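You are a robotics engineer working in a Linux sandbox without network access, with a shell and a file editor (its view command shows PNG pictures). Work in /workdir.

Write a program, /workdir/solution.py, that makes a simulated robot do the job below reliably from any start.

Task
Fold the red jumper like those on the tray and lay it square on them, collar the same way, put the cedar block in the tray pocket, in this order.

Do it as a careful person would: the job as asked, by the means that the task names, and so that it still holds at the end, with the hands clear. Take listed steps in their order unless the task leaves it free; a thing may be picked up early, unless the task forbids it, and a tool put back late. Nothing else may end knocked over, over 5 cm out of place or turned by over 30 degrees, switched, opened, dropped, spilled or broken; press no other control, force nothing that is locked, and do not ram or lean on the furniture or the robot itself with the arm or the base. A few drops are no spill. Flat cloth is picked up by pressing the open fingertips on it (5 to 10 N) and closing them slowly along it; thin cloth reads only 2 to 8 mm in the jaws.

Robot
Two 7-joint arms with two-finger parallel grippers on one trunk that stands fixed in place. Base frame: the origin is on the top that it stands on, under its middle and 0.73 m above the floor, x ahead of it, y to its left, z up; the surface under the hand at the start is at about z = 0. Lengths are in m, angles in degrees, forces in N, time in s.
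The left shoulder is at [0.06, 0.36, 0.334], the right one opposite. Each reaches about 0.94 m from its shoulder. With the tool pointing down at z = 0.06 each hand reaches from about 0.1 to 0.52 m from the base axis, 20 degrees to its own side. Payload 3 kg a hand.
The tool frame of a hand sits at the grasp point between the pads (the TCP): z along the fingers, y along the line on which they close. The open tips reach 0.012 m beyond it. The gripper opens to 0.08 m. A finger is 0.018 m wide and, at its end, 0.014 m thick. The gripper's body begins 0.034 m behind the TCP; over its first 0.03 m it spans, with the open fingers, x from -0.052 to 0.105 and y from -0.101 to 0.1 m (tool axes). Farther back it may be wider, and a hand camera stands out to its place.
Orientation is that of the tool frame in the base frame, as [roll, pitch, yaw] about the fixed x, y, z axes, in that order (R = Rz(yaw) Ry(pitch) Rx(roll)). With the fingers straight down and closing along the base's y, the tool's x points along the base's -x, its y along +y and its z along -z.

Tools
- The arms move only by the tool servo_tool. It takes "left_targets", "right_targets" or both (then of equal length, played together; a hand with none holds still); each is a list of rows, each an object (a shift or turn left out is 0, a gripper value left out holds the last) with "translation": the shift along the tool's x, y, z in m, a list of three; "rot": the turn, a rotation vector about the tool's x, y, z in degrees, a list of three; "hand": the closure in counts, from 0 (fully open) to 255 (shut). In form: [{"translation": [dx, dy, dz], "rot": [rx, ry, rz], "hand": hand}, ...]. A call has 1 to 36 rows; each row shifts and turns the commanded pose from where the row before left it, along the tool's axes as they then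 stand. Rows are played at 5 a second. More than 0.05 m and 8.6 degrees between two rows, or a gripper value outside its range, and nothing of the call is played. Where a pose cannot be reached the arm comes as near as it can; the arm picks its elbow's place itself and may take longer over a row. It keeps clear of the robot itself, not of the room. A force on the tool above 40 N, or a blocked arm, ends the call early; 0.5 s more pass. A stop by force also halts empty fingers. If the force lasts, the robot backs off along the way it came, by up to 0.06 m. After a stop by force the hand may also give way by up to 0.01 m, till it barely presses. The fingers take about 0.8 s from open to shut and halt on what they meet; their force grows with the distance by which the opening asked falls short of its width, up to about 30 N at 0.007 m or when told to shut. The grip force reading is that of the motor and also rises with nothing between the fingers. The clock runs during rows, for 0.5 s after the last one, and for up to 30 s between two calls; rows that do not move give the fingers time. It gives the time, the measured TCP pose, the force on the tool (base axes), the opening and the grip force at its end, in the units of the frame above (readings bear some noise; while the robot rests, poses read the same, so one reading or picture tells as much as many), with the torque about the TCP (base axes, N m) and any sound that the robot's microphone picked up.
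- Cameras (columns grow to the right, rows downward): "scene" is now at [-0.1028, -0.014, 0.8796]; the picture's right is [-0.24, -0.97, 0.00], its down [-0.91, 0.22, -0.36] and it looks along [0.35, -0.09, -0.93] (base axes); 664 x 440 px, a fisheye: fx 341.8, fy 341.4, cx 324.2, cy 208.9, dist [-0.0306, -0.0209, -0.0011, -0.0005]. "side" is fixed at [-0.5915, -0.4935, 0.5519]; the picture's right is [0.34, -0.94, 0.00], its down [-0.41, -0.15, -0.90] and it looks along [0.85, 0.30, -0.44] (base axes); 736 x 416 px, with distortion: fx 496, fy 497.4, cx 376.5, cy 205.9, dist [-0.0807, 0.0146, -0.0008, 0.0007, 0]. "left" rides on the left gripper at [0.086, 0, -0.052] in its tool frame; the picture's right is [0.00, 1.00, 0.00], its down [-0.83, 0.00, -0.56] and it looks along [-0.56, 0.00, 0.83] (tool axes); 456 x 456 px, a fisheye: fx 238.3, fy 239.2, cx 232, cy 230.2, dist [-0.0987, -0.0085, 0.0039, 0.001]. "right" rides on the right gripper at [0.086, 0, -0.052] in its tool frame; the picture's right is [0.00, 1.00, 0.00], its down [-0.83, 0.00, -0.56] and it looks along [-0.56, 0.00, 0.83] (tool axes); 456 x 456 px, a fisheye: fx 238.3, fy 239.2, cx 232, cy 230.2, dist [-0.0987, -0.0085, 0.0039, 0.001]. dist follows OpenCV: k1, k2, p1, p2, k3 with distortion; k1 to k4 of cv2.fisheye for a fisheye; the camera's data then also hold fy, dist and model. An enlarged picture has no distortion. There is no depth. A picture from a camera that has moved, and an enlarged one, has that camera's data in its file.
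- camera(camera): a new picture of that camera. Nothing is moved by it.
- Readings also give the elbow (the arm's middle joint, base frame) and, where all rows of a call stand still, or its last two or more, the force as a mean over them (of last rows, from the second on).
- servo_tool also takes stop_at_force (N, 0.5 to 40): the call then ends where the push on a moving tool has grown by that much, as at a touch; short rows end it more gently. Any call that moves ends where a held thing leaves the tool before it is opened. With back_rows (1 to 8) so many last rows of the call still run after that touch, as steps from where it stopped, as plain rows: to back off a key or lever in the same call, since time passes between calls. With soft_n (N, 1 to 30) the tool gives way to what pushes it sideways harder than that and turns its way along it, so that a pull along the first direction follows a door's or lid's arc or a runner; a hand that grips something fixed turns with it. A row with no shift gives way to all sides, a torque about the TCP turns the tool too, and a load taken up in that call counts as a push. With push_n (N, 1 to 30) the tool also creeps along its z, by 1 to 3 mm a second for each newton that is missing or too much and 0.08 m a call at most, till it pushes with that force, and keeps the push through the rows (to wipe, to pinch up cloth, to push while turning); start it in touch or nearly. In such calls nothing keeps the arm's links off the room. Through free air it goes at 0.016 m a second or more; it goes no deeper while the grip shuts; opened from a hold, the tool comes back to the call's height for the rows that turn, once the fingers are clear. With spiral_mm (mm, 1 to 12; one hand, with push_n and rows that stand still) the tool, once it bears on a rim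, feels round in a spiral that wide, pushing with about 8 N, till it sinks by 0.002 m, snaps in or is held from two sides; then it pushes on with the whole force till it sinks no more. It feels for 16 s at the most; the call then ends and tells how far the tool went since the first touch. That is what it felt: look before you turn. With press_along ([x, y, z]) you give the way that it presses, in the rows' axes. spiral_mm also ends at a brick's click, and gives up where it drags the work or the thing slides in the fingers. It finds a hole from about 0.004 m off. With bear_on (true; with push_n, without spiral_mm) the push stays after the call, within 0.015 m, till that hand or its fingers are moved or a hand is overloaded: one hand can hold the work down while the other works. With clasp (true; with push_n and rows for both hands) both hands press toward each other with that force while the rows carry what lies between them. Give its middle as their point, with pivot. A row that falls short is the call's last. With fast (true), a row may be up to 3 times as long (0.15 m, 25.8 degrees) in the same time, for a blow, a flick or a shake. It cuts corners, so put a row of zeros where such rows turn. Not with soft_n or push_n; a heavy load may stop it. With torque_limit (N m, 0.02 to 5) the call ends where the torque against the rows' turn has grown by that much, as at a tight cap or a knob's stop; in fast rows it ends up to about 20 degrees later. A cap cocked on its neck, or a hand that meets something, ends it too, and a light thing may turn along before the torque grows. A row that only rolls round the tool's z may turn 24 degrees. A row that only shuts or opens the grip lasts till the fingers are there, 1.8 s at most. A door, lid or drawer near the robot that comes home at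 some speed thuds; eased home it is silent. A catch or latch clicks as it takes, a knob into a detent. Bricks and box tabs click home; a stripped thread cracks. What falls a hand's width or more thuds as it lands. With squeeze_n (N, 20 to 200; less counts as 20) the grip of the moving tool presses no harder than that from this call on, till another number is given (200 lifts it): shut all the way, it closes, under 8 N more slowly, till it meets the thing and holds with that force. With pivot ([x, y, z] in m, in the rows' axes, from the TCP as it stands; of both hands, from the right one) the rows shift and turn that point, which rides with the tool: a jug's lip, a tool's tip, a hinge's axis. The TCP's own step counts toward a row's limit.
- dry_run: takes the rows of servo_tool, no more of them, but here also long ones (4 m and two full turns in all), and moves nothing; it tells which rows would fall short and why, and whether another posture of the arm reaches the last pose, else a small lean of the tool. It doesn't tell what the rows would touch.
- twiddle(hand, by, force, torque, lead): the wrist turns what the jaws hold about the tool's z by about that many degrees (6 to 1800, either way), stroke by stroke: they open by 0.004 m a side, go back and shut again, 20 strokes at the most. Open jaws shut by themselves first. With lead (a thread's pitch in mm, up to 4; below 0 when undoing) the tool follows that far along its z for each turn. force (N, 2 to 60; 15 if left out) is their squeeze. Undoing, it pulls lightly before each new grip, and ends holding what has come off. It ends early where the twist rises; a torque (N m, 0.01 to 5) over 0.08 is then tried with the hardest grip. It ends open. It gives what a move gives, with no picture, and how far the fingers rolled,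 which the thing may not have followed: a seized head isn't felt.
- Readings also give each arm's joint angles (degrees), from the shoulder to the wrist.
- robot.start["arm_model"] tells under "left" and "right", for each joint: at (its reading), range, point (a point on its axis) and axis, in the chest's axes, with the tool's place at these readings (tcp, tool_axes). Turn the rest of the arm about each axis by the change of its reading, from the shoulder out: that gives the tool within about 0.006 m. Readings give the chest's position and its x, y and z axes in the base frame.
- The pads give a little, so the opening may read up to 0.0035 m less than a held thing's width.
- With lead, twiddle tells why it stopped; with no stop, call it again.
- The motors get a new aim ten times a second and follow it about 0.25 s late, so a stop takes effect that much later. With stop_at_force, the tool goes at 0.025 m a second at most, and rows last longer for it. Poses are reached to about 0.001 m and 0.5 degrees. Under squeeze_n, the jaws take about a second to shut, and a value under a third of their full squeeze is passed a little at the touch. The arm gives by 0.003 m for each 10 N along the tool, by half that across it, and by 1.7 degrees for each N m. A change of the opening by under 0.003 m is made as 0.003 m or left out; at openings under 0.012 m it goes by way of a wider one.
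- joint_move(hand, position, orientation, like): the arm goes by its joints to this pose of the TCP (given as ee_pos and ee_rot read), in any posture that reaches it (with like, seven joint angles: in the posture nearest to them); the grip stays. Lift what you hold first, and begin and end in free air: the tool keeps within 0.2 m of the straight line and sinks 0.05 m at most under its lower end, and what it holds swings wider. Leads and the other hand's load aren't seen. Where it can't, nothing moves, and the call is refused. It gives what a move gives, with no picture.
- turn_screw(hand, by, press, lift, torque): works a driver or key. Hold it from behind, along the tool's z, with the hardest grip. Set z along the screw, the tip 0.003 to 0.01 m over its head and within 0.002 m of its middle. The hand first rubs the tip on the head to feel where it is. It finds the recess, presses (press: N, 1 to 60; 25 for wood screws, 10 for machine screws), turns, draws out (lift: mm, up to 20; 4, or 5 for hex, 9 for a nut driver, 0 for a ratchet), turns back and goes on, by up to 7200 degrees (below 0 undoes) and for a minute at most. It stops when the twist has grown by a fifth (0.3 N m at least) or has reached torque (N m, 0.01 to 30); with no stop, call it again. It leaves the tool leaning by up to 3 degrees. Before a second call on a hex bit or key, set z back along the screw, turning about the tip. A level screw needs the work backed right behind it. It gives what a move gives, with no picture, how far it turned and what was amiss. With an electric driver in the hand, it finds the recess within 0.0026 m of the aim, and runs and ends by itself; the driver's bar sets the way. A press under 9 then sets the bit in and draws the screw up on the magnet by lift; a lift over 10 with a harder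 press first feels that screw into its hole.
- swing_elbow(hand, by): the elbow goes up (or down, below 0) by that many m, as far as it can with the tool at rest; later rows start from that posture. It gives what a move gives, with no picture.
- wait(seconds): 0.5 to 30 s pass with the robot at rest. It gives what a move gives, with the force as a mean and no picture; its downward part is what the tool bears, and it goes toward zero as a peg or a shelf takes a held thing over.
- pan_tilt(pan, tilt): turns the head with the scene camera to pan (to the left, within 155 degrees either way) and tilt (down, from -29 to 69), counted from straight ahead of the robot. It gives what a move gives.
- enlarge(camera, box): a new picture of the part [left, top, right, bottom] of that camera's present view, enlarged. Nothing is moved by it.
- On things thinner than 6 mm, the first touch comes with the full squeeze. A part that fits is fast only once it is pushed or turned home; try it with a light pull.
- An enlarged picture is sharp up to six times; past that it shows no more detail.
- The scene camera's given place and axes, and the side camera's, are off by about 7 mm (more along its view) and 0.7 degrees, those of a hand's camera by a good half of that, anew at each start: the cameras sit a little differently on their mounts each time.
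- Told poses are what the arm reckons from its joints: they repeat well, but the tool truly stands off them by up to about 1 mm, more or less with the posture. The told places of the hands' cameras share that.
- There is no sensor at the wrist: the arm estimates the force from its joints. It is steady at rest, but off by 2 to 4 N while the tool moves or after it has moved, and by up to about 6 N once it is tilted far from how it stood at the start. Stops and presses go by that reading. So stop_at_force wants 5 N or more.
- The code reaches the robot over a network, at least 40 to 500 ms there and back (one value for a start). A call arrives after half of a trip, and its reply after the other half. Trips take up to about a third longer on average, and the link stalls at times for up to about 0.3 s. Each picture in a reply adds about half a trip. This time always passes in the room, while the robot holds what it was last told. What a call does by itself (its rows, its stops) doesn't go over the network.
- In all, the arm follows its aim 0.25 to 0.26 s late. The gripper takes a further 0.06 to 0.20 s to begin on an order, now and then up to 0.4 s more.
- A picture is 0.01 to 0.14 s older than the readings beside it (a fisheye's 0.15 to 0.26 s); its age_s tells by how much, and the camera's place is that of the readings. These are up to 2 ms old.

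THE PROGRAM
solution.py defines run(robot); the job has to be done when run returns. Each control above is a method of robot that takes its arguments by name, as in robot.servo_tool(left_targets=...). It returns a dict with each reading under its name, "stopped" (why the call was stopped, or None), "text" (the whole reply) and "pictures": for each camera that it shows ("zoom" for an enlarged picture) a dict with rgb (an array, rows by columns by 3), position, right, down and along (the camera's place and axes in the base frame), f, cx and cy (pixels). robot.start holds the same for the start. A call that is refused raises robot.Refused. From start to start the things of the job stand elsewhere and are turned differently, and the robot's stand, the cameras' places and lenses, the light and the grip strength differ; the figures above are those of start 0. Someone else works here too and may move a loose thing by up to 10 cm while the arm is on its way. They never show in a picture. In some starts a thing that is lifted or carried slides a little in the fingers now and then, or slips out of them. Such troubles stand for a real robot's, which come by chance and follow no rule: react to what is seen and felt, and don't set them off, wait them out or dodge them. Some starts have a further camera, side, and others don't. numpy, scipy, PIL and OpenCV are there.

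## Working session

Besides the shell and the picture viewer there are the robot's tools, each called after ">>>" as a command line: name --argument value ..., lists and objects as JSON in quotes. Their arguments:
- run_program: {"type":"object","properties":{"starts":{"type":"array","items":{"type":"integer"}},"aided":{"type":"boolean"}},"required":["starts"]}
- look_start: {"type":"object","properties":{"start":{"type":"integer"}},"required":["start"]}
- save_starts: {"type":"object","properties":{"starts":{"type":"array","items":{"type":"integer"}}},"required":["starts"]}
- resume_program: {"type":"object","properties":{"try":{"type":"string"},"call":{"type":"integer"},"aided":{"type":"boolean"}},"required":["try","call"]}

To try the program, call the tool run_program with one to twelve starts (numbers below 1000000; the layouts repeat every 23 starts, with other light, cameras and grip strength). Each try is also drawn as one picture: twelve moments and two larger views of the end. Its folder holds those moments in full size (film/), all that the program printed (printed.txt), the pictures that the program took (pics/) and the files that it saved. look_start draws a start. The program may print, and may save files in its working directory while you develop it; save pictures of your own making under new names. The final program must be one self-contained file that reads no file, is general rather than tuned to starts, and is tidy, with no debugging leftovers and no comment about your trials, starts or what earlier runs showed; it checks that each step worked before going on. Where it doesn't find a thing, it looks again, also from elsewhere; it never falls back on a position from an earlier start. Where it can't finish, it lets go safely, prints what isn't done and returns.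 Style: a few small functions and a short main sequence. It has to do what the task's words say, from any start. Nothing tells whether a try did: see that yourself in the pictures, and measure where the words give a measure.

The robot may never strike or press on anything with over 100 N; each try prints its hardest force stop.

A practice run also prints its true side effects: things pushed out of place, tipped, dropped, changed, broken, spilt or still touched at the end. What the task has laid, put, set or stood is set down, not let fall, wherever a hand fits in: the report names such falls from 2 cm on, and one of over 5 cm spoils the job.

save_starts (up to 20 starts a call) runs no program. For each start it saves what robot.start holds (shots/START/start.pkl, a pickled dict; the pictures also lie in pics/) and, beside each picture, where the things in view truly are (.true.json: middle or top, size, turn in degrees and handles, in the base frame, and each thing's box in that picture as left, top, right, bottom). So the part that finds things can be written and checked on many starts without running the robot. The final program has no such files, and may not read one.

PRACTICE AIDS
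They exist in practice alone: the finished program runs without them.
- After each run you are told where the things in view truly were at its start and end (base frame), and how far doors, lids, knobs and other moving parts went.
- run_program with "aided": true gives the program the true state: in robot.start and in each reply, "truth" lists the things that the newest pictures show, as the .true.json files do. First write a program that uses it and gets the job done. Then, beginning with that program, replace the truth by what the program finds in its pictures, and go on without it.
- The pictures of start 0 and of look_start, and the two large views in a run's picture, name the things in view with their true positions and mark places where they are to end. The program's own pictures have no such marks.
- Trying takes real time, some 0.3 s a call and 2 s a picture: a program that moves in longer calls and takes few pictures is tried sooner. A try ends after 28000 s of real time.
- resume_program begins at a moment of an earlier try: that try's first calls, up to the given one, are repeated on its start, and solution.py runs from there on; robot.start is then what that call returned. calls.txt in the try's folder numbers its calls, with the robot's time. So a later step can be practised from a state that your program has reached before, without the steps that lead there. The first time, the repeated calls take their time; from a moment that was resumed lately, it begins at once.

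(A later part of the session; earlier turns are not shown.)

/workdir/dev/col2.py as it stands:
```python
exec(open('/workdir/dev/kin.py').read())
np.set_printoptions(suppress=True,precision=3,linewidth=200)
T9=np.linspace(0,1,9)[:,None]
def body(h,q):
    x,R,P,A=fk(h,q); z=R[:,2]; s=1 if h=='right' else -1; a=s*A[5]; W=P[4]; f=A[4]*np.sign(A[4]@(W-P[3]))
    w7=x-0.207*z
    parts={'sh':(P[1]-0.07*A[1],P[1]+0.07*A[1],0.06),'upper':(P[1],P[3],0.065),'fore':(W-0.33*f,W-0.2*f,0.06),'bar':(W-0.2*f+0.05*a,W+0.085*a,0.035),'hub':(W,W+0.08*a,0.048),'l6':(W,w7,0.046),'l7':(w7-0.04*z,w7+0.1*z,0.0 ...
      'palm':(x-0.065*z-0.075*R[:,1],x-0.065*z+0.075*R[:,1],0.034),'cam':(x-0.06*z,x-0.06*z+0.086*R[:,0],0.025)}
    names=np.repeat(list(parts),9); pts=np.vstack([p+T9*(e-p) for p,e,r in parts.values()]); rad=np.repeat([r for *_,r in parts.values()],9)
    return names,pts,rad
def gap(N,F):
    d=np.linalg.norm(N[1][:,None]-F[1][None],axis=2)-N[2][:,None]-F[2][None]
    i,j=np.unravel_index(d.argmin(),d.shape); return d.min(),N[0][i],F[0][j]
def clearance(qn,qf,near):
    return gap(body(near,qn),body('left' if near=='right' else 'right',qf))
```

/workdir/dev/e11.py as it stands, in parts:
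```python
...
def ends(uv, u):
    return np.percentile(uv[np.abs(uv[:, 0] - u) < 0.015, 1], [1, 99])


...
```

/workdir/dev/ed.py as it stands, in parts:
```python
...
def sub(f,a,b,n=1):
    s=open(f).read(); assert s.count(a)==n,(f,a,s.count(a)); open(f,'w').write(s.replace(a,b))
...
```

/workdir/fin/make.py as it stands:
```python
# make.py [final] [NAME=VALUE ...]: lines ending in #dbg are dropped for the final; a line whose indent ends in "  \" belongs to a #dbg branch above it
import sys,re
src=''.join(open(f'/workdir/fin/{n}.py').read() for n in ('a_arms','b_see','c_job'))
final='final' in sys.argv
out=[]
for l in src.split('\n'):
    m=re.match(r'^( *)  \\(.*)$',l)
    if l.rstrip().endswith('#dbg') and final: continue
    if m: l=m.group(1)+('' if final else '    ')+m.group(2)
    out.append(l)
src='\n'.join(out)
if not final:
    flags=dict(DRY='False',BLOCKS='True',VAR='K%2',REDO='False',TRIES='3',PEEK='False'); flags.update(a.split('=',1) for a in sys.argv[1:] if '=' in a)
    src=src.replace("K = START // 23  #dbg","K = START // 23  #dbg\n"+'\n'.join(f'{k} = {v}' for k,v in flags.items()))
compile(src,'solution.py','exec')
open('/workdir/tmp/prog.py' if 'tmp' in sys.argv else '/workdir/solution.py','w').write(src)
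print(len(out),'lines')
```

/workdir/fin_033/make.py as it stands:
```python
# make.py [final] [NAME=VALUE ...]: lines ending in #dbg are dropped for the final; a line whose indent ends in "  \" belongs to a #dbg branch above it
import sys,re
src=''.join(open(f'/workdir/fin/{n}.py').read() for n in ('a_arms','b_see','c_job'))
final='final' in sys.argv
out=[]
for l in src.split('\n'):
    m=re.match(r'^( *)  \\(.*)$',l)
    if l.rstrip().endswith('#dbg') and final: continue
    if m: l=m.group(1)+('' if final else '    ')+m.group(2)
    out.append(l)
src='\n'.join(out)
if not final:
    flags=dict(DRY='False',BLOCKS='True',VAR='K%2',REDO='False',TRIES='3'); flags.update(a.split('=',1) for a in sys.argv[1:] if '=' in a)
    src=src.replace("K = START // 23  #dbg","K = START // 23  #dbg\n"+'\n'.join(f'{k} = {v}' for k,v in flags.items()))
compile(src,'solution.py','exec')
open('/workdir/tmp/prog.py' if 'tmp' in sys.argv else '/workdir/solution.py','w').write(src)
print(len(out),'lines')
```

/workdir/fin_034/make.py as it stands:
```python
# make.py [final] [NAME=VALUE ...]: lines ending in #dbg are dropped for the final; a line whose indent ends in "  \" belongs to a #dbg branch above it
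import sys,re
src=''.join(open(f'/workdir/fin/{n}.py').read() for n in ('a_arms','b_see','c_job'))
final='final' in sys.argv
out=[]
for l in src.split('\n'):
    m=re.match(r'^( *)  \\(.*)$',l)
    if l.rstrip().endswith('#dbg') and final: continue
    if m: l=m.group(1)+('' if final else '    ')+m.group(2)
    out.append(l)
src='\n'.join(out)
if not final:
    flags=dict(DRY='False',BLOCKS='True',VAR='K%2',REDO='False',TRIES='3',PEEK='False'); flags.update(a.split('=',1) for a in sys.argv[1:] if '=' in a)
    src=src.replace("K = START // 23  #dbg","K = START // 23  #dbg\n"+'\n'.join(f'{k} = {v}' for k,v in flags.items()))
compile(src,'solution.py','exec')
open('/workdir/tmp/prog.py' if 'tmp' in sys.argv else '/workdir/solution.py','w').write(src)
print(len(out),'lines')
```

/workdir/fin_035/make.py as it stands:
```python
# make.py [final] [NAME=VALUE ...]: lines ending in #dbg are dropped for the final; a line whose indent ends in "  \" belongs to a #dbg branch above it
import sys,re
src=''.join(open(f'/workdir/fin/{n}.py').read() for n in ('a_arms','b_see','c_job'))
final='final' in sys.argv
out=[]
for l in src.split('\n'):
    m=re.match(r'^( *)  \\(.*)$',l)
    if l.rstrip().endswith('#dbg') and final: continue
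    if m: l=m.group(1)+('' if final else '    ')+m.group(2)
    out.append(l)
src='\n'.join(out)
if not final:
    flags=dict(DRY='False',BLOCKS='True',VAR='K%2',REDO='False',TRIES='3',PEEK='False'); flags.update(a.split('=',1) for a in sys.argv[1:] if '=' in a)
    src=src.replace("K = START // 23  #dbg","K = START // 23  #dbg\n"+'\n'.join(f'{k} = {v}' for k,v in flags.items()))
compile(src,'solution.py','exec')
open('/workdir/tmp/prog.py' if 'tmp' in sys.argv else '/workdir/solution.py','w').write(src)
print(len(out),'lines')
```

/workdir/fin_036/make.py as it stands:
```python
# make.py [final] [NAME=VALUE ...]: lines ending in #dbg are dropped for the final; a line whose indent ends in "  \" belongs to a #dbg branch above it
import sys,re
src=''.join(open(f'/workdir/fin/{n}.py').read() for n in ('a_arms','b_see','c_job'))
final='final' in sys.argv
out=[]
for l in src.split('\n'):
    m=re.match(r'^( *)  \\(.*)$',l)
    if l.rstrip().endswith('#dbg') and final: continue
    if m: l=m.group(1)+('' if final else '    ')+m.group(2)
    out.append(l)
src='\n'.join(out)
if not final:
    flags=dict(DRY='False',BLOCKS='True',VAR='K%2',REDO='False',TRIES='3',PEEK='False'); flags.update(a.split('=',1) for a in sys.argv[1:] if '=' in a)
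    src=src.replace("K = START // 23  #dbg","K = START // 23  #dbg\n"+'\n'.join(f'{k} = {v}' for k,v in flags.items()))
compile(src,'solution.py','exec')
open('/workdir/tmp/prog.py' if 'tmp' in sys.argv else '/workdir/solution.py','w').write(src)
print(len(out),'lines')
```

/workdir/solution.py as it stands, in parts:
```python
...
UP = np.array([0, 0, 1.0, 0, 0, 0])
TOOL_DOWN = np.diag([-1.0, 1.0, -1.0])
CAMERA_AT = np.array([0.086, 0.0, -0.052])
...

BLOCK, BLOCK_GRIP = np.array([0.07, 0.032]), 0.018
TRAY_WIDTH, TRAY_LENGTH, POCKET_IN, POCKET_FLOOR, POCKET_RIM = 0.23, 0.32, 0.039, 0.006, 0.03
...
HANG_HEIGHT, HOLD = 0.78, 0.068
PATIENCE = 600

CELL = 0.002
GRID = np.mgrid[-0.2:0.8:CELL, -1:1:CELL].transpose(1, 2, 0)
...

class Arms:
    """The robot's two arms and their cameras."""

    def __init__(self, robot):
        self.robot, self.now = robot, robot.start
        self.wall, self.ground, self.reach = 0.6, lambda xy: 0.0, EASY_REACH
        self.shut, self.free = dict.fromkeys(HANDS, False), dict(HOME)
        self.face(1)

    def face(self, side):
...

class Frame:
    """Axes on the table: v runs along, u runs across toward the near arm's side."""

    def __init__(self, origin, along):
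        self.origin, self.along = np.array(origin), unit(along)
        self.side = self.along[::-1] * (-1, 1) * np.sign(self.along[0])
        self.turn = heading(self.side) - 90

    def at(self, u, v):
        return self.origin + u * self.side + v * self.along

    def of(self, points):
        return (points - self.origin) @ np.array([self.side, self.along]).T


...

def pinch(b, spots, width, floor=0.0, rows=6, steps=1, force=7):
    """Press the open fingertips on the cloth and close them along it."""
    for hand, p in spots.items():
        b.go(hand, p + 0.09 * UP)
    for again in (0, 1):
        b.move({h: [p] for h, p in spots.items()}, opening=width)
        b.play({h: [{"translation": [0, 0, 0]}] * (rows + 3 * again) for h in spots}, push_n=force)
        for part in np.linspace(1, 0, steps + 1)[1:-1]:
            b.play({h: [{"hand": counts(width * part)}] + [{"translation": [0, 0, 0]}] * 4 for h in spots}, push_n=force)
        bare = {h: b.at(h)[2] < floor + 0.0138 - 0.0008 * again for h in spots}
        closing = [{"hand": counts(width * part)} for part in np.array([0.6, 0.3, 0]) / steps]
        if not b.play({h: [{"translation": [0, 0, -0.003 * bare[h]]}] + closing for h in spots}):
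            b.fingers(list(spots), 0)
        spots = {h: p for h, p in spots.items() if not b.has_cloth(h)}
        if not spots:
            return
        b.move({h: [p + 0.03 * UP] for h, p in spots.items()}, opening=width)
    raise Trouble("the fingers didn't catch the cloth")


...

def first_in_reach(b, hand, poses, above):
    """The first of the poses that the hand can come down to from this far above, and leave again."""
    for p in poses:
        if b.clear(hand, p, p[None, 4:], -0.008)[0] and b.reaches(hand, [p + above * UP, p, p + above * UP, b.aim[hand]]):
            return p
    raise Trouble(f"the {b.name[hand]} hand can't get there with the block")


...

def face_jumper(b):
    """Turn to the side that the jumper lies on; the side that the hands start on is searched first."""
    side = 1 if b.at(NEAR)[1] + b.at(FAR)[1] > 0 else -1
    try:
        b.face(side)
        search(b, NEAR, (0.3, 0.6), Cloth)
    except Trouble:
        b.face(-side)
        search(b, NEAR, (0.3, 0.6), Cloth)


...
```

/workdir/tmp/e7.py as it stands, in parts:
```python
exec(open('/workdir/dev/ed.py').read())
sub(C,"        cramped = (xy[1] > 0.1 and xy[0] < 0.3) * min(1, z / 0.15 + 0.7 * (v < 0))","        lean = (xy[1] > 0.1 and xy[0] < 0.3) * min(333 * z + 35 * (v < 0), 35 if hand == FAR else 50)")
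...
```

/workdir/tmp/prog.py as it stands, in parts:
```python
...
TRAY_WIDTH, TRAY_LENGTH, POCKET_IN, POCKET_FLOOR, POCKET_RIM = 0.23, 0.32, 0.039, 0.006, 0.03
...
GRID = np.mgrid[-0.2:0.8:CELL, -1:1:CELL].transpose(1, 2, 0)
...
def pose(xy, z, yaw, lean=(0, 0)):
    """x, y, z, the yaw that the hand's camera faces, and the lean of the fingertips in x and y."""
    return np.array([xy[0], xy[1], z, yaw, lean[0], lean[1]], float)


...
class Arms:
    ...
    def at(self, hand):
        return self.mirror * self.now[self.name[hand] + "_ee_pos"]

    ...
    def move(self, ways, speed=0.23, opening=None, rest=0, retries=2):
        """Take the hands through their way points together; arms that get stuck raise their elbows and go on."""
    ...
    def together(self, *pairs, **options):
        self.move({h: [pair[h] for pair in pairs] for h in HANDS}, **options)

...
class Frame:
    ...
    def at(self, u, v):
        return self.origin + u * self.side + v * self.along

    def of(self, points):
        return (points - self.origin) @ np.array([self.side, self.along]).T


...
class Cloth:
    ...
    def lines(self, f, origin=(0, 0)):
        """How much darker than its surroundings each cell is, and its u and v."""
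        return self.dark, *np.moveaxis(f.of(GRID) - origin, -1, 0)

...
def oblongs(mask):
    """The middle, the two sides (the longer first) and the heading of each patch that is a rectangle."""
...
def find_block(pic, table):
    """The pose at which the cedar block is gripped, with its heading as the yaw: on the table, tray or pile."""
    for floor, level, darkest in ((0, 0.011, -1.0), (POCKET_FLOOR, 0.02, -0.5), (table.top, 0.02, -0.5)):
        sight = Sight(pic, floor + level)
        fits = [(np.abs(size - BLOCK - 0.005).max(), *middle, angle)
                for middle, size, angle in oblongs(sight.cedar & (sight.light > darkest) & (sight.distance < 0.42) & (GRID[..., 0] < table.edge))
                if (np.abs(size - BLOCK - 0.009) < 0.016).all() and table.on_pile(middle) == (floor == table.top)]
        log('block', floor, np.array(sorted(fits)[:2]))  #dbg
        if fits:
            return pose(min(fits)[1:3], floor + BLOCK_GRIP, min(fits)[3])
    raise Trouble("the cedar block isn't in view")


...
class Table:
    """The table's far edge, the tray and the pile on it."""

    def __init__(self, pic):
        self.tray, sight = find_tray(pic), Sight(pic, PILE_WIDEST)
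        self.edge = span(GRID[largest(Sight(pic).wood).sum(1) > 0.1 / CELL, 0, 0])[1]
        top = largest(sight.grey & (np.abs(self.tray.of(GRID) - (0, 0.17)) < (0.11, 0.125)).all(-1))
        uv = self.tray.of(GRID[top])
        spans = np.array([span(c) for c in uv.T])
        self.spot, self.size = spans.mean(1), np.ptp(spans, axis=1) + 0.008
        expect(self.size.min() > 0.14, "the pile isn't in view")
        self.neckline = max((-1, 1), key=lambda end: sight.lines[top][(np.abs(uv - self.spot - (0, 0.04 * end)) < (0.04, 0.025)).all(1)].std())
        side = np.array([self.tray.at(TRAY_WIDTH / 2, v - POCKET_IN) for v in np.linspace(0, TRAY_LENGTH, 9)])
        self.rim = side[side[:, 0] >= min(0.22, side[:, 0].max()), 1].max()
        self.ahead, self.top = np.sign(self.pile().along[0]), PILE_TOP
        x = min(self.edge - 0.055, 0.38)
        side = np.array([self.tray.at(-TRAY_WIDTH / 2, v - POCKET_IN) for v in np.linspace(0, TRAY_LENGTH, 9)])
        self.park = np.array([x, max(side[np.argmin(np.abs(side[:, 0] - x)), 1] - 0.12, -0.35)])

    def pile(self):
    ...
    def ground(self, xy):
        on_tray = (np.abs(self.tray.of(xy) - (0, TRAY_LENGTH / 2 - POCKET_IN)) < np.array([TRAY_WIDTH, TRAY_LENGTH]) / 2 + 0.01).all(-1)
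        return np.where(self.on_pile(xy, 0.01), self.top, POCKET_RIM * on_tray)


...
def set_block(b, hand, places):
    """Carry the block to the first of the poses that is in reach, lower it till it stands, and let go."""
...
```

```bash
cd /workdir; cat > tmp/e.py <<'E'
exec(open('/workdir/dev/ed.py').read())
sub(A,'''TOOL_DOWN = np.diag''','''
# The robot's build; a reach is the least and greatest distance from shoulder to wrist.
TOOL_DOWN = np.diag''')
sub(A,'''BLOCK, BLOCK_GRIP =''','''# The sizes of the things, the height at which the jumper hangs free, and how far from its collar the bundle is held.
BLOCK, BLOCK_GRIP =''')
sub(A,'''PATIENCE = 600

''','''
# A failed step is begun anew only within this many seconds.
PATIENCE = 600

# Pictures are resampled on this grid over the table.
''')
sub(A,'''class Arms:
''','''# ---- Moving ----

class Arms:
''')
s=open(B).read(); print(repr(s[:60]))
sub(B,'''class Frame:
''','''# ---- Seeing ----

class Frame:
''')
sub(C,'''def pinch(b''','''# ---- The jumper ----

def pinch(b''')
sub(C,'''def first_in_reach(''','''# ---- The block ----

def first_in_reach(''')
sub(C,'''def face_jumper(''','''# ---- The job ----

def face_jumper(''')
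E
python3 tmp/e.py; python3 fin/make.py final; python3 dev/undef.py | grep -v "unused local"; awk 'length>135 {print FILENAME": "FNR": "length}' solution.py; sed -n 1,45p solution.py; sed -n '/^# ---- The jumper/,$p' solution.py
```

```text
'\n\nclass Frame:\n    """Axes on the table: v runs along, u run'
925 lines
unused {'run'}
never read {'__init__'}
not defined set()
solution.py: 22: 139
solution.py: 454: 145
solution.py: 485: 143
solution.py: 504: 136
solution.py: 694: 158
solution.py: 750: 145
solution.py: 875: 141
"""Fold the red jumper, lay it on the pile in the tray, then put the cedar block in the tray's pocket.

The jumper is hung up by one cuff, stretched between both and laid down doubled, front outward. Its hem is brought
level with the collar, the sleeves are folded over it, and the bundle is turned over onto the pile by its collar end.
All places are in the base frame, mirrored so that the jumper and the "near" arm are at positive y.
"""
from contextlib import suppress

import cv2
import numpy as np
from scipy import ndimage
from scipy.spatial.transform import Rotation as Rot

NEAR, FAR = HANDS = ("near", "far")
SIDE = {NEAR: 1, FAR: -1}
HOME = {NEAR: np.array([0.45, 0.43, 0.45, 0, 0, 0]), FAR: np.array([0.28, -0.66, 0.3, 0, 0, 0])}
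UP = np.array([0, 0, 1.0, 0, 0, 0])

# The robot's build; a reach is the least and greatest distance from shoulder to wrist.
TOOL_DOWN = np.diag([-1.0, 1.0, -1.0])
CAMERA_AT = np.array([0.086, 0.0, -0.052])
PALM = np.array([[x, y, -0.034] for x in (-0.035, 0.035) for y in (-0.105, -0.05, 0.05, 0.105)] + [[-0.052, 0, -0.034], [0.11, 0, -0.036]])
WRIST_BACK, WRIST_ASIDE, UPPER_ARM, FOREARM = 0.207, 0.088, 0.3266, 0.3928
EASY_REACH, CLOSE_REACH, FULL_REACH, ELBOW_BACK = (0.257, 0.69), (0.232, 0.69), (0.21, 0.71), 1.88
BASE_CLEAR, WALL_CLEAR = 0.195, 0.075

# The sizes of the things, the height at which the jumper hangs free, and how far from its collar the bundle is held.
BLOCK, BLOCK_GRIP = np.array([0.07, 0.032]), 0.018
TRAY_WIDTH, TRAY_LENGTH, POCKET_IN, POCKET_FLOOR, POCKET_RIM = 0.23, 0.32, 0.039, 0.006, 0.03
PILE_TOP, PILE_WIDEST = 0.057, 0.042
HANG_HEIGHT, HOLD = 0.78, 0.068

# A failed step is begun anew only within this many seconds.
PATIENCE = 600

# Pictures are resampled on this grid over the table.
CELL = 0.002
GRID = np.mgrid[-0.2:0.8:CELL, -1:1:CELL].transpose(1, 2, 0)


class Trouble(Exception):
    """A step didn't come out as it should."""


def expect(condition, otherwise):
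# ---- The jumper ----

def pinch(b, spots, width, floor=0.0, rows=6, steps=1, force=7):
    """Press the open fingertips on the cloth and close them along it."""
    for hand, p in spots.items():
        b.go(hand, p + 0.09 * UP)
    for again in (0, 1):
        b.move({h: [p] for h, p in spots.items()}, opening=width)
        b.play({h: [{"translation": [0, 0, 0]}] * (rows + 3 * again) for h in spots}, push_n=force)
        for part in np.linspace(1, 0, steps + 1)[1:-1]:
            b.play({h: [{"hand": counts(width * part)}] + [{"translation": [0, 0, 0]}] * 4 for h in spots}, push_n=force)
        bare = {h: b.at(h)[2] < floor + 0.0138 - 0.0008 * again for h in spots}
        closing = [{"hand": counts(width * part)} for part in np.array([0.6, 0.3, 0]) / steps]
        if not b.play({h: [{"translation": [0, 0, -0.003 * bare[h]]}] + closing for h in spots}):
            b.fingers(list(spots), 0)
        spots = {h: p for h, p in spots.items() if not b.has_cloth(h)}
        if not spots:
            return
        b.move({h: [p + 0.03 * UP] for h, p in spots.items()}, opening=width)
    raise Trouble("the fingers didn't catch the cloth")


def pair(b, middle, z, half, side, liked=(0, 0), yaws=None):
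    """Poses of both hands at either side of a place, wrists apart, with one lean that is in reach of both."""
    leans, tilt = np.mgrid[-55:56:2.5, -40:41:2.5].reshape(2, -1).T, np.interp(half, (0.075, 0.11), (17, 10))
    yaws = yaws or {h: heading(side) - 180 * (h == NEAR) for h in HANDS}
    poses = {h: pose(middle + SIDE[h] * half * side, z, yaws[h], -tilt * SIDE[h] * side) for h in HANDS}
    cost = np.linalg.norm((leans - liked) * (1, 2.5), axis=1) + 1e4 * sum(b.strain(h, p, leans + p[4:]) for h, p in poses.items())
    return {h: p + np.r_[0, 0, 0, 0, leans[np.argmin(cost)]] for h, p in poses.items()}


def hanging_place(table):
    return np.array([np.clip(table.edge - 0.1, 0.35, 0.44), np.clip(table.rim + 0.18, 0.2, 0.33)])


def take_end(b, near, way=None):
    """Pinch an end of the jumper with the near hand, and tell by how much the hand is turned from the sleeve's way."""
    def find(pic):
        cloth = Cloth(pic, b.ground(near) + 0.005)
        return cloth.cuff(way or (0, 1)) if way or np.ptp(cloth.points[:, 1]) > 0.45 else cloth.tip()
    yaws = (-90, 90) if near[1] > 0.3 else (-180, 0)
    (first, _), (xy, inward) = [search(b, NEAR, (max(near[0], 0.25), near[1]), find, 0.45, yaw) for yaw in yaws]
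    if np.linalg.norm(first - xy) < 0.03:
        xy = (first + xy) / 2
    floor = PILE_TOP * (b.ground(xy) == PILE_TOP)
    pinch(b, {NEAR: b.stance(NEAR, xy, floor + 0.019, inward)}, 0.045, floor)
    return wrap(b.aim[NEAR][3] - inward)


def pick_up(b, table):
    """Take the jumper by a cuff if one sticks out, else by the near corner of its fold."""
    points = search(b, NEAR, (0.3, 0.4), Cloth, 0.45).points
    middle = points.mean(0)
    if middle[1] > 0.5:
        return take_end(b, np.array([0.25, 0.6]))
    return take_end(b, middle, (table.ahead * (-0.6 if table.on_pile(middle) else 0.6), 1))


def trail(b, table, yaw):
    """Hang the jumper up and lower it sideways, so that its lowest end trails on the table; tells where that end is."""
    (x, y), here = hanging_place(table), b.aim[NEAR]
    first = np.clip(here[3], -130, 140)
    b.go(FAR, HOME[FAR])
    b.move({NEAR: [pose(0.8 * here[:2] + 0.2 * np.array([x, 0.52]), np.clip(here[2] + 0.23, 0.25, 0.45), first),
                   pose((x + 0.04, 0.52), 0.62, (yaw + first) / 2), pose((x, y - 0.08), HANG_HEIGHT, yaw)]}, rest=5)
    b.move({NEAR: [pose((x, y + dy), z, yaw) for dy, z in ((-0.04, 0.73), (0.08, 0.71), (0.41, 0.42))]}, speed=0.18)
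    b.go(FAR, view((x - 0.02, y - 0.08), 0.3, 90, 5))
    expect(b.has_cloth(NEAR), "the jumper slipped out")
    with suppress(Trouble):
        return Cloth(b.snap(FAR), 0.008).cuff((0, -1))
    return b.at(NEAR)[:2], 90


def take_both_cuffs(b, table, yaw, swap):
    """If the jumper hangs short, the near hand takes its lowest end instead; an odd number of times swaps the cuffs."""
    x, y = hanging_place(table)
    for changes in range(5):
        xy, inward = trail(b, table, yaw)
        if xy[1] < y + 0.1 and changes % 2 == swap:
            return pinch(b, {FAR: b.stance(FAR, xy, 0.019, inward)}, 0.05)
        b.move({NEAR: [pose((x, y), 0.7, yaw), pose((x - 0.1, y + 0.48), 0.05, yaw)]}, speed=0.2)
        b.let_go([NEAR])
        take_end(b, np.array([x - 0.03, y + 0.2]), (0, -1))
    raise Trouble("no cuff was found")


def spread(b, table):
    """Stretch the jumper between its cuffs and lay it down doubled; the near hand keeps its hold."""
    (x, y), yaw = hanging_place(table), b.aim[NEAR][3]
    middle = max(table.rim + 0.2, 0.38 if table.ahead > 0 else 0.2)
    first, last = (0.23, table.edge - 0.095) if table.ahead > 0 else (table.edge + 0.08, max(table.edge - 0.255, 0.177))

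    def both(part, z, half, lean=0):
        xy = {h: np.array([first + part * (last - first), middle + SIDE[h] * half]) for h in HANDS}
        low = {h: table.ground(xy[h] + [(0, 0), (0.05, 0), (-lean / 270, 0)]).max() + 0.04 for h in HANDS}
        return {h: pose(xy[h], max(z, low[h]), yaw if h == NEAR else 90, (lean, 10 * (h == FAR))) for h in HANDS}
    b.move({NEAR: [pose((x, y + 0.41), 0.42, yaw), pose((x - 0.02, middle + 0.31), 0.4, yaw)],
            FAR: [pose((x, y - 0.1), 0.25, 90, (0, 15)), pose((x - 0.02, middle - 0.31), 0.4, 90, (0, 20))]})
    b.together(both(0, 0.34, 0.315))
    b.feel(both(0, 0.34, 0.385), 0.015)
    half = (b.at(NEAR)[1] - b.at(FAR)[1]) / 2 - 0.006
    expect(all(map(b.has_cloth, HANDS)), "a cuff slipped out")
    lean = 30 * (table.ahead > 0)
    b.together(both(0.07, 0.25, half), both(0.7, 0.105, half, 0.6 * lean), both(1, 0.045, half, lean), speed=0.15)
    down, pile = both(0.87, 0.025, half - 0.008), table.pile()
    if table.on_pile(down[FAR][:2], 0.05):
        down[FAR][:3] = (*pile.at(*np.clip(pile.of(down[FAR][:2]), (-0.025, -0.01), (0.025, 0.01))), PILE_TOP + 0.04)
    b.together({h: p - 0.015 * UP for h, p in down.items()}, speed=0.12)
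    b.let_go([FAR], 0.035)
    return Frame((last - 0.04 * table.ahead, middle), (-table.ahead, 0))


def lay_out(b, table):
    """Get the jumper to lie flat and doubled, sleeves out, with its lower half on top."""
    yaw, swap = 30 * table.ahead - 90 + pick_up(b, table), False
    for turn in (0, -35, 0, 20):
        try:
            take_both_cuffs(b, table, max(yaw + turn * table.ahead, -130), swap)
            swap = False
            f = spread(b, table)
            b.go(FAR, view(f.at(-0.16, 0.09), 0.34, 90, -10))
            cloth = Cloth(b.snap(FAR))
            f, lengths, hem = cloth.body(f)
            expect(0.175 < lengths.mean() < 0.219 and np.ptp(lengths) < 0.012 and 0.235 < hem < 0.285, "it didn't lie flat")
            swap = cloth.shoulders_show(f)
            expect(not swap, "its collar lay on top")
            b.let_go([NEAR], 0.035)
            return f, lengths.mean(), hem
        except Trouble as trouble:
            if not b.has_cloth(NEAR):
                raise
            print(f"Hanging the jumper up again: {trouble}")
            if b.width(FAR) < 0.02:
                b.let_go([FAR])
    raise Trouble("the jumper wouldn't lie flat")


def level_hem(b, f, length, hem):
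    """Lift the hem and lay it just short of the collar, so that the body is folded in half."""
    half = hem / 2 - 0.017
    spots = {NEAR: b.stance(NEAR, f.at(half, length - 0.012), 0.019, f.turn - 90, (0, 180)),
             FAR: b.stance(FAR, f.at(-half, length - 0.012), 0.019, f.turn + 90)}
    spots[FAR][4:] = 12 * toward(spots[FAR][3])
    b.go(FAR, spots[FAR] + 0.09 * UP)
    pinch(b, spots, 0.044)

    def both(v, z):
        return pair(b, b.inside(f.at(0, v)), z, half + 0.002, f.side, yaws={h: spots[h][3] for h in HANDS})
    b.together(both(0.11, 0.14), both(0.03, 0.19), both(-0.02, 0.205), both(-0.06, 0.145), speed=0.13, rest=1)
    b.together(both(0.025, 0.125), both(0.088, 0.07), both(0.115, 0.026), speed=0.13)
    b.let_go(HANDS)
    cloth = search(b, NEAR, f.at(0, 0.06), Cloth)
    f, lengths, hem = cloth.body(f)
    expect(0.16 < lengths.mean() < 0.2 and np.ptp(lengths) < 0.02, "the body isn't folded in half")
    return f, lengths.mean()


def fold_sleeve(b, table, f, s):
    """Draw a sleeve across the body, which turns that side in with it, and leave its cuff beside the collar."""
    hand, xy = FAR if s < 0 and table.ahead < 0 else NEAR, f.at(s * 0.34, 0.05)
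    level = table.ground(xy) + 0.008
    xy, inward = search(b, hand, xy, lambda pic: Cloth(pic, level).cuff(s * f.side), level + 0.3, 0)
    floor = PILE_TOP * table.on_pile(xy)
    pinch(b, {hand: b.stance(hand, xy - 0.003 * toward(inward), floor + 0.019, wrap(2 * inward - 180) / 2)}, 0.044, floor)
    yaw = b.aim[hand][3]
    turn = np.clip(yaw + 120 * s * table.ahead, *((-180, 100) if hand == NEAR else (-40, 250))) - yaw

    def at(u, v, z, part):
        xy = b.inside(f.at(s * u, v))
        lean = (xy[1] > 0.1 and xy[0] < 0.3) * min(333 * z + 35 * (v < 0), 35 if hand == FAR else 50)
        p = b.eased(hand, pose(xy, z, yaw + part * turn, (-lean, 0)))
        p[:3] -= 0.012 * rotation(p)[:, 2]
        return p
    slack = 0 if s < 0 else -0.005 - 0.005 * table.ahead
    b.move({hand: [at(0.26, -0.015, 0.13 - slack / 2, 0.25), at(0.1, -0.025, 0.205 - slack, 0.55), at(-0.065, -0.03, 0.18 - slack, 0.7)]}, speed=0.15, rest=1)
    b.move({hand: [at(-0.08, 0.03, 0.105, 0.8), at(-0.068, 0.1, 0.06, 1), at(-0.055, 0.13, 0.022, 1)]}, speed=0.12)
    expect(b.has_cloth(hand), "a cuff slipped out")
    b.let_go([hand])


def measure_bundle(b, f, length):
    """The frame on the middle of the folded jumper's fold, and its length from there to the collar."""
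    def outline(pic):
        u, v = f.of(Cloth(pic, 0.012).points).T
        return span(u[(v > 0.07) & (v < 0.12)]), np.mean([span(v[np.abs(u - at) < 0.015]) for at in (-0.06, 0.06)], axis=0)
    sides, ends = np.mean([search(b, NEAR, f.at(0, 0.09), outline, yaw=yaw) for yaw in (90, -90)], axis=0)
    expect(0.16 < np.ptp(sides) < 0.218 and np.ptp(ends) > 0.158, "the folded jumper hasn't the pile's size")
    return Frame(f.at(sides.mean(), ends[0]), f.along), min(np.ptp(ends), length + 0.008)


def look_at_pile(b, table, find, yaw=0):
    x, y = table.pile().origin
    return search(b, FAR, (max(x, 0.25), y), find, yaw=yaw)


def measure_pile(b, table):
    """The pile's frame, as the mean of two views from opposite sides."""
    views = [look_at_pile(b, table, Table, yaw) for yaw in (180, 0)]
    table.tray, table.spot = views[-1].tray, views[-1].spot
    return Frame(np.mean([v.pile().origin for v in views], axis=0), table.neckline * sum(v.tray.along for v in views))


def lift_bundle(b, table, f, length):
    """Pinch through all layers at either side of the collar and lift them; tells the middle and half width of the hold."""
    bite, b.reach = 0.055 if table.ahead > 0 else 0.064, CLOSE_REACH
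    spots = pair(b, f.at(0, length - HOLD + bite / 2), 0.028, 0.068, f.side, (1.5 * table.ahead - 4.5) * f.along)
    pinch(b, spots, bite, rows=10, steps=3, force=9)
    b.reach = EASY_REACH
    tips = np.array([f.of((b.at(h) + 0.012 * b.axes(h)[:, 2])[:2]) for h in HANDS])[:, 0]
    half, least = np.ptp(tips) / 2 + 0.004, {h: max(b.width(h) - 0.0023, 0.0048) for h in HANDS}
    way = [pair(b, f.at(0, length - HOLD + v), z, half, f.side, (-12, 0)) for v, z in ((0.025, 0.035), (0.005, 0.1), (-0.025, 0.21))]
    b.together(*way[1:], speed=0.13, rest=2)
    if any(b.width(h) < least[h] for h in HANDS):
        b.together(way[1], way[0], speed=0.1)
        b.let_go(HANDS, 0.045)
        raise Trouble("a layer slid out of the fingers")
    return tips.mean(), half


def lay_on_pile(b, table, pile, length, aside, half):
    """Lower the hanging bundle onto the pile fold first, turned against the slant that leaning hands give it."""
    def at(v, z, lean):
        xy = pile.at(aside + 0.003, v)
        return pair(b, xy, PILE_TOP + z, half, pile.side, -pile.along * max(lean, min((0.22 - xy[0]) * 400, 45)) * (table.ahead > 0))
    start, end = (-0.093, 0.018) if table.ahead > 0 else (-0.143, -0.004)
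    free = length - HOLD
    end += free - length / 2
    slant = 0.02 - 0.0042 * np.mean([p[4:] @ pile.side for p in at(start, free + 0.04, 25).values()])
    pile = Frame(pile.origin, pile.along - np.clip(slant, -0.1, 0.18) * pile.side)
    b.together(at(0.04 * table.ahead - 0.04, 0.21, 15), at(start, free + 0.04, 25), speed=0.15, rest=4)
    b.together(at(start, free + 0.012, 25), at(start + 0.04, free + 0.002, 25), at(end - 0.025, 0.07, 25), at(end, 0.043, 25), speed=0.1, rest=1)
    b.fingers(HANDS, 0.045)
    b.together(at(end + 0.01, 0.052, 20), at(end + 0.07, 0.05, 10), at(end + 0.08, 0.14, 10), speed=0.1)
    b.move({h: [pose((0.36, pile.origin[1] + 0.2 * SIDE[h]), 0.26, -70 * SIDE[h])] for h in HANDS})


def smooth(b, table):
    """Stroke the collar open, then pat the jumper flat at its shoulders and between them."""
    pile = table.pile()

    def at(u, v, z):
        return b.stance(FAR, pile.at(u, v), PILE_TOP + 0.028, heading(pile.side)) + z * UP
    strokes = [at(u, v, z) for u in (-0.04, 0, 0.04) for v, z in ((0.022, 0.035), (0.022, 0.008), (0.09, 0.004), (0.09, 0.035))]
    pats = [at(u, v, z) for u, v in ((0.055, 0.025), (0, -0.015), (-0.055, 0.025)) for z in (0.04, 0, 0.04)]
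    b.go(NEAR, HOME[NEAR])
    b.go(FAR, strokes[0] + 0.04 * UP)
    b.fingers([FAR], 0.013)
    b.move({FAR: strokes}, speed=0.12)
    b.fingers([FAR], 0.055)
    b.move({FAR: pats + [pats[-1] + 0.08 * UP]}, speed=0.1)


def check_pile(b, table):
    """See that the jumper lies smooth and square on the pile, in its size, with the collar on top."""
    cloth, pile = look_at_pile(b, table, lambda pic: Cloth(pic, PILE_TOP + 0.016)), table.pile()
    edges = np.array([span(c) for c in pile.of(cloth.points).T])
    size, off = np.ptp(edges, axis=1), edges - np.outer(table.size / 2, (-1, 1))
    dark, u, v = cloth.lines(pile, (edges[0].mean(), edges[1, 1]))
    inner = ndimage.binary_erosion(cloth.mask, iterations=5)
    expect(np.abs(off).max() < 0.024 and np.abs(size - table.size).max() < 0.028, "the jumper's edges are off those of the pile")
    expect(len(cloth.points) * CELL ** 2 > 0.88 * size.prod(), "the jumper isn't square")
    expect(np.percentile(dark[inner & (np.abs(u) > 0.05) & (np.abs(v + 0.06) < 0.025)], 95) < 0.063, "the jumper is crumpled")
    expect(np.percentile(dark[inner & (np.abs(u) < 0.03) & (v > -0.065)], 95) > 0.024, "the collar doesn't show")


def put_jumper(b, table):
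    """Fold the jumper and lay it on the pile."""
    b.reach = EASY_REACH
    f, length, hem = lay_out(b, table)
    f, length = level_hem(b, f, length, hem)
    for s in (-1, 1):
        fold_sleeve(b, table, f, s)
    pile = measure_pile(b, table)
    f, length = measure_bundle(b, f, length)
    lay_on_pile(b, table, pile, length, *lift_bundle(b, table, f, length))
    smooth(b, table)
    check_pile(b, table)


# ---- The block ----

def first_in_reach(b, hand, poses, above):
    """The first of the poses that the hand can come down to from this far above, and leave again."""
    for p in poses:
        if b.clear(hand, p, p[None, 4:], -0.008)[0] and b.reaches(hand, [p + above * UP, p, p + above * UP, b.aim[hand]]):
            return p
    raise Trouble(f"the {b.name[hand]} hand can't get there with the block")


def look_for_block(b, table, near):
    return search(b, FAR, near, lambda pic: find_block(pic, table))


def take_block(b, table, hand, block, skews, leans):
    """Grip the block, by its sides (skew 0) or its ends (90), and lift it; tells how the hand leans to keep it level."""
    b.go(other(hand), HOME[other(hand)])
    entry = b.above(hand, block)
    b.go(hand, entry)
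    grips = [(2 * min(abs(skew), abs(skew - 90) + 12) + lean + 2 * abs(tip) + 0.1 * abs(yaw - entry[3]), yaw, lean, tip)
             for skew in skews for yaw in block[3] + skew + np.array([-360, -180, 0, 180]) if abs(yaw - entry[3]) < 115
             for lean in leans for tip in (0, 10, -10)[:len(leans)]]
    p = first_in_reach(b, hand, [pose(block, block[2], yaw, tip * toward(yaw + 90) - lean * toward(yaw))
                                 for _, yaw, lean, tip in sorted(grips)], 0.06)
    b.move({hand: [p + 0.06 * UP]}, opening=0.08)
    with suppress(Trouble):
        block = find_block(b.snap(hand), table)
    expect(np.linalg.norm(block[:3] - p[:3]) < 0.02, "the block isn't where it was")
    for aside in (0, 0.005, -0.005):
        p[:2] = block[:2] + aside * toward(p[3] + 90)
        b.move({hand: [p + 0.025 * UP]})
        if b.feel({hand: p}) or b.at(hand)[2] < p[2] + 0.01:
            b.fingers([hand], 0)
            b.move({hand: [p + 0.06 * UP, entry]}, speed=0.18)
            expect(b.width(hand) > 0.015, "the fingers missed the block")
            b.swing(hand, entry)
            return -p[4:] @ toward(p[3])
        b.move({hand: [b.aim[hand] + 0.015 * UP]})
    raise Trouble("the fingers landed on the block")


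def set_block(b, hand, places):
    """Carry the block to the first of the poses that is in reach, lower it till it stands, and let go."""
    p = first_in_reach(b, hand, places, 0.14)
    b.move({hand: [p + 0.14 * UP, p + 0.035 * UP]}, speed=0.18)
    expect(b.width(hand) > 0.015, "the block slipped out")
    for _ in range(2):
        if b.at(hand)[2] > p[2] + 0.015:
            b.feel({hand: p - 0.002 * UP})
    expect(b.at(hand)[2] < p[2] + 0.018, "the block didn't come down all the way")
    b.let_go([hand], min(b.width(hand) + 0.025, 0.08), 0.14)
    b.go(hand, HOME[hand])


def park_block(b, table, block=None):
    """Move the block out of the jumper's way, to where it is easy to take by its ends."""
    b.reach = FULL_REACH
    block = look_for_block(b, table, (0.27, 0.05)) if block is None else block
    hand = NEAR if block[1] > min(0, 0.15 - 1.3 * block[0]) else FAR
    lean = take_block(b, table, hand, block, (0, 15, -15, 30, -30, 40, -40, 90), range(0, 45, 5))
    yaws = b.aim[hand][3] + np.array([0, 30, -30, 60, -60, 90, -90, 120])
    set_block(b, hand, [pose(table.park, BLOCK_GRIP, yaw, -lean * toward(yaw)) for yaw in yaws])


def pocket_block(b, table):
    """Take the block by its ends, set it down in the tray's pocket and see that it lies there."""
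    table.top, b.reach = PILE_TOP + 0.04, FULL_REACH
    block = look_for_block(b, table, table.park)
    if table.in_pocket(block[:2]):
        return
    if np.linalg.norm(block[:2] - table.park) > 0.04:
        park_block(b, table, block)
        block = look_for_block(b, table, table.park)
    hand = FAR if table.ahead > 0 else NEAR
    take_block(b, table, hand, block, [90], [0])
    yaw = wrap(heading(table.tray.along) + 90 * SIDE[hand]) - 90 * SIDE[hand]
    set_block(b, hand, [pose(table.tray.at(u, 0), BLOCK_GRIP + POCKET_FLOOR, yaw + turn) for turn in (0, 12, -12) for u in (0, -0.04, 0.04)])
    expect(table.in_pocket(look_for_block(b, table, b.inside(table.tray.origin))[:2]), "the block isn't in the pocket")


# ---- The job ----

def face_jumper(b):
    """Turn to the side that the jumper lies on; the side that the hands start on is searched first."""
    side = 1 if b.at(NEAR)[1] + b.at(FAR)[1] > 0 else -1
    try:
        b.face(side)
        search(b, NEAR, (0.3, 0.6), Cloth)
    except Trouble:
        b.face(-side)
        search(b, NEAR, (0.3, 0.6), Cloth)


def survey(b):
    """Find the jumper, the tray and the table's edge, and tell the arms what to keep clear of."""
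    face_jumper(b)
    b.call("pan_tilt", pan=0, tilt=60)
    table = search(b, FAR, (0.27, 0), Table)
    b.wall, b.ground = table.edge + 0.008 if table.edge > 0.55 else np.inf, table.ground
    b.free = {NEAR: (0.33, table.rim + 0.22), FAR: table.park}
    return table


def attempt(b, step, table):
    """Do a step; after a mishap let go safely and begin it anew, as long as patience lasts."""
    begun = b.now["time"]
    for left in reversed(range(6)):
        try:
            return step(b, table)
        except Trouble as trouble:
            b.put_down()
            if not left or b.now["time"] - begun > PATIENCE:
                raise
            print(f"Trying again: {trouble}")


def run(robot):
    b, undone = Arms(robot), "the jumper isn't folded on the pile and the block isn't in the pocket"
    try:
        table = survey(b)
        attempt(b, park_block, table)
        attempt(b, put_jumper, table)
        undone = "the block isn't in the pocket"
        attempt(b, pocket_block, table)
    except Trouble as trouble:
        print(f"Not done: {undone} ({trouble})")
```

```bash
cd /workdir; cat > tmp/e.py <<'E'
exec(open('/workdir/dev/ed.py').read())
sub(A,'''for y in (-0.105, -0.05, 0.05, 0.105)] + [[-0.052''','''for y in (-0.105, -0.05, 0.05, 0.105)]
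                + [[-0.052''')
sub(B,'''        fits = [(np.abs(size - BLOCK - 0.005).max(), *middle, angle)
                for middle, size, angle in oblongs(sight.cedar & (sight.light > darkest) & (sight.distance < 0.42) & (GRID[..., 0] < table.edge))
''','''        cedar = sight.cedar & (sight.light > darkest) & (sight.distance < 0.42) & (GRID[..., 0] < table.edge)
        fits = [(np.abs(size - BLOCK - 0.005).max(), *middle, angle) for middle, size, angle in oblongs(cedar)
''')
sub(B,'''        self.neckline = max((-1, 1), key=lambda end: sight.lines[top][(np.abs(uv - self.spot - (0, 0.04 * end)) < (0.04, 0.025)).all(1)].std())
''','''        ends = {end: (np.abs(uv - self.spot - (0, 0.04 * end)) < (0.04, 0.025)).all(1) for end in (-1, 1)}
        self.neckline = max(ends, key=lambda end: sight.lines[top][ends[end]].std())
''')
sub(B,'''        side = np.array([self.tray.at(TRAY_WIDTH / 2, v - POCKET_IN) for v in np.linspace(0, TRAY_LENGTH, 9)])
        self.rim = side[side[:, 0] >= min(0.22, side[:, 0].max()), 1].max()
''','''        near, far = [np.array([self.tray.at(s * TRAY_WIDTH / 2, v - POCKET_IN) for v in np.linspace(0, TRAY_LENGTH, 9)]) for s in (1, -1)]
        self.rim = near[near[:, 0] >= min(0.22, near[:, 0].max()), 1].max()
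''')
sub(B,'''        side = np.array([self.tray.at(-TRAY_WIDTH / 2, v - POCKET_IN) for v in np.linspace(0, TRAY_LENGTH, 9)])
        self.park = np.array([x, max(side[np.argmin(np.abs(side[:, 0] - x)), 1] - 0.12, -0.35)])
''','''        self.park = np.array([x, max(far[np.argmin(np.abs(far[:, 0] - x)), 1] - 0.12, -0.35)])
''')
sub(B,'''    """The table's far edge, the tray and the pile on it."""''','''    """The table's far edge, the tray, its near rim, the pile on it, and a free place beside it for the block.

    "ahead" is 1 where the pile's collars point away from the robot, and -1 where they point toward it.
    """''')
sub(B,'''        on_tray = (np.abs(self.tray.of(xy) - (0, TRAY_LENGTH / 2 - POCKET_IN)) < np.array([TRAY_WIDTH, TRAY_LENGTH]) / 2 + 0.01).all(-1)
''','''        from_middle = np.abs(self.tray.of(xy) - (0, TRAY_LENGTH / 2 - POCKET_IN))
        on_tray = (from_middle < np.array([TRAY_WIDTH, TRAY_LENGTH]) / 2 + 0.01).all(-1)
''')
sub(C,'''    b.move({hand: [at(0.26, -0.015, 0.13 - slack / 2, 0.25), at(0.1, -0.025, 0.205 - slack, 0.55), at(-0.065, -0.03, 0.18 - slack, 0.7)]}, speed=0.15, rest=1)
''','''    across = [at(0.26, -0.015, 0.13 - slack / 2, 0.25), at(0.1, -0.025, 0.205 - slack, 0.55), at(-0.065, -0.03, 0.18 - slack, 0.7)]
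    b.move({hand: across}, speed=0.15, rest=1)
''')
sub(C,'''    b.together(at(start, free + 0.012, 25), at(start + 0.04, free + 0.002, 25), at(end - 0.025, 0.07, 25), at(end, 0.043, 25), speed=0.1, rest=1)
''','''    down = ((start, free + 0.012), (start + 0.04, free + 0.002), (end - 0.025, 0.07), (end, 0.043))
    b.together(*[at(v, z, 25) for v, z in down], speed=0.1, rest=1)
''')
sub(C,'''    set_block(b, hand, [pose(table.tray.at(u, 0), BLOCK_GRIP + POCKET_FLOOR, yaw + turn) for turn in (0, 12, -12) for u in (0, -0.04, 0.04)])
''','''    set_block(b, hand, [pose(table.tray.at(u, 0), BLOCK_GRIP + POCKET_FLOOR, yaw + turn)
                        for turn in (0, 12, -12) for u in (0, -0.04, 0.04)])
''')
E
python3 tmp/e.py; export OMP_NUM_THREADS=1; python3 fin/make.py tmp DRY=True; python3 dev/fake.py all > tmp/f2.txt 2>&1; diff <(grep -v real tmp/f.txt | sed 's/:[0-9]*//g') <(grep -v real tmp/f2.txt| sed 's/:[0-9]*//g') | head; grep -c . tmp/f2.txt; grep -i "error\|traceback\|not done" tmp/f2.txt | head; python3 fin/make.py final; python3 dev/undef.py | grep -v "unused local"; cp -r fin fin_037
```

```text
1057 lines
1,119c1,21
< == 0 A t=316 pile [ 0.21 -0.04] 21
<   lay_on_pile arms hub-hub -0.002 [[0.22, 0.04, 0.1], [0.27, -0.09, 0.1]]
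<   lay_on_pile arms hub-hub -0.002 [[0.22, 0.04, 0.1], [0.27, -0.09, 0.1]]
<   lay_on_pile arms hub-hub 0.003 [[0.22, 0.04, 0.11], [0.28, -0.09, 0.11]]
< == 1 A t=319 pile [ 0.19 -0.09] -0
<   lay_out/spread SWING near 0.000 [[0.23, 0.7, 0.34], [0.23, 0.06, 0.34]]
<   lay_on_pile arms hub-hub -0.007 [[0.24, -0.03, 0.1], [0.22, -0.16, 0.1]]
<   lay_on_pile arms hub-hub -0.007 [[0.24, -0.03, 0.1], [0.22, -0.16, 0.1]]
<   lay_on_pile arms hub-hub -0.005 [[0.31, -0.04, 0.11], [0.29, -0.17, 0.11]]
19
multiprocessing.pool.RemoteTraceback: 
Traceback (most recent call last):
ValueError: substring not found
Traceback (most recent call last):
ValueError: substring not found
933 lines
unused {'run'}
never read {'__init__'}
not defined set()
```

```bash
cd /workdir; cat tmp/f2.txt; grep -n "index(" dev/fake.py
```

```text
multiprocessing.pool.RemoteTraceback: 
"""
Traceback (most recent call last):
  File "/workdir/dev/fake.py", line 86, in sim
    body=inspect.cleandoc(src[src.index('        side = np.array([self.tray.at(TRAY'):src.index('    def pile(self)')].join(['\n','']))
                              ~~~~~~~~~^^^^^^^^^^^^^^^^^^^^^^^^^^^^^^^^^^^^^^^^^^^^^^
ValueError: substring not found
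"""

The above exception was the direct cause of the following exception:

Traceback (most recent call last):
  File "/workdir/dev/fake.py", line 109, in <module>
    for o in pool.imap(sim,L): print(o,flush=True)
             ~~~~~~~~~^^^^^^^
ValueError: substring not found
86:    body=inspect.cleandoc(src[src.index('        side = np.array([self.tray.at(TRAY'):src.index('    def pile(self)')].join(['\n','']))
```

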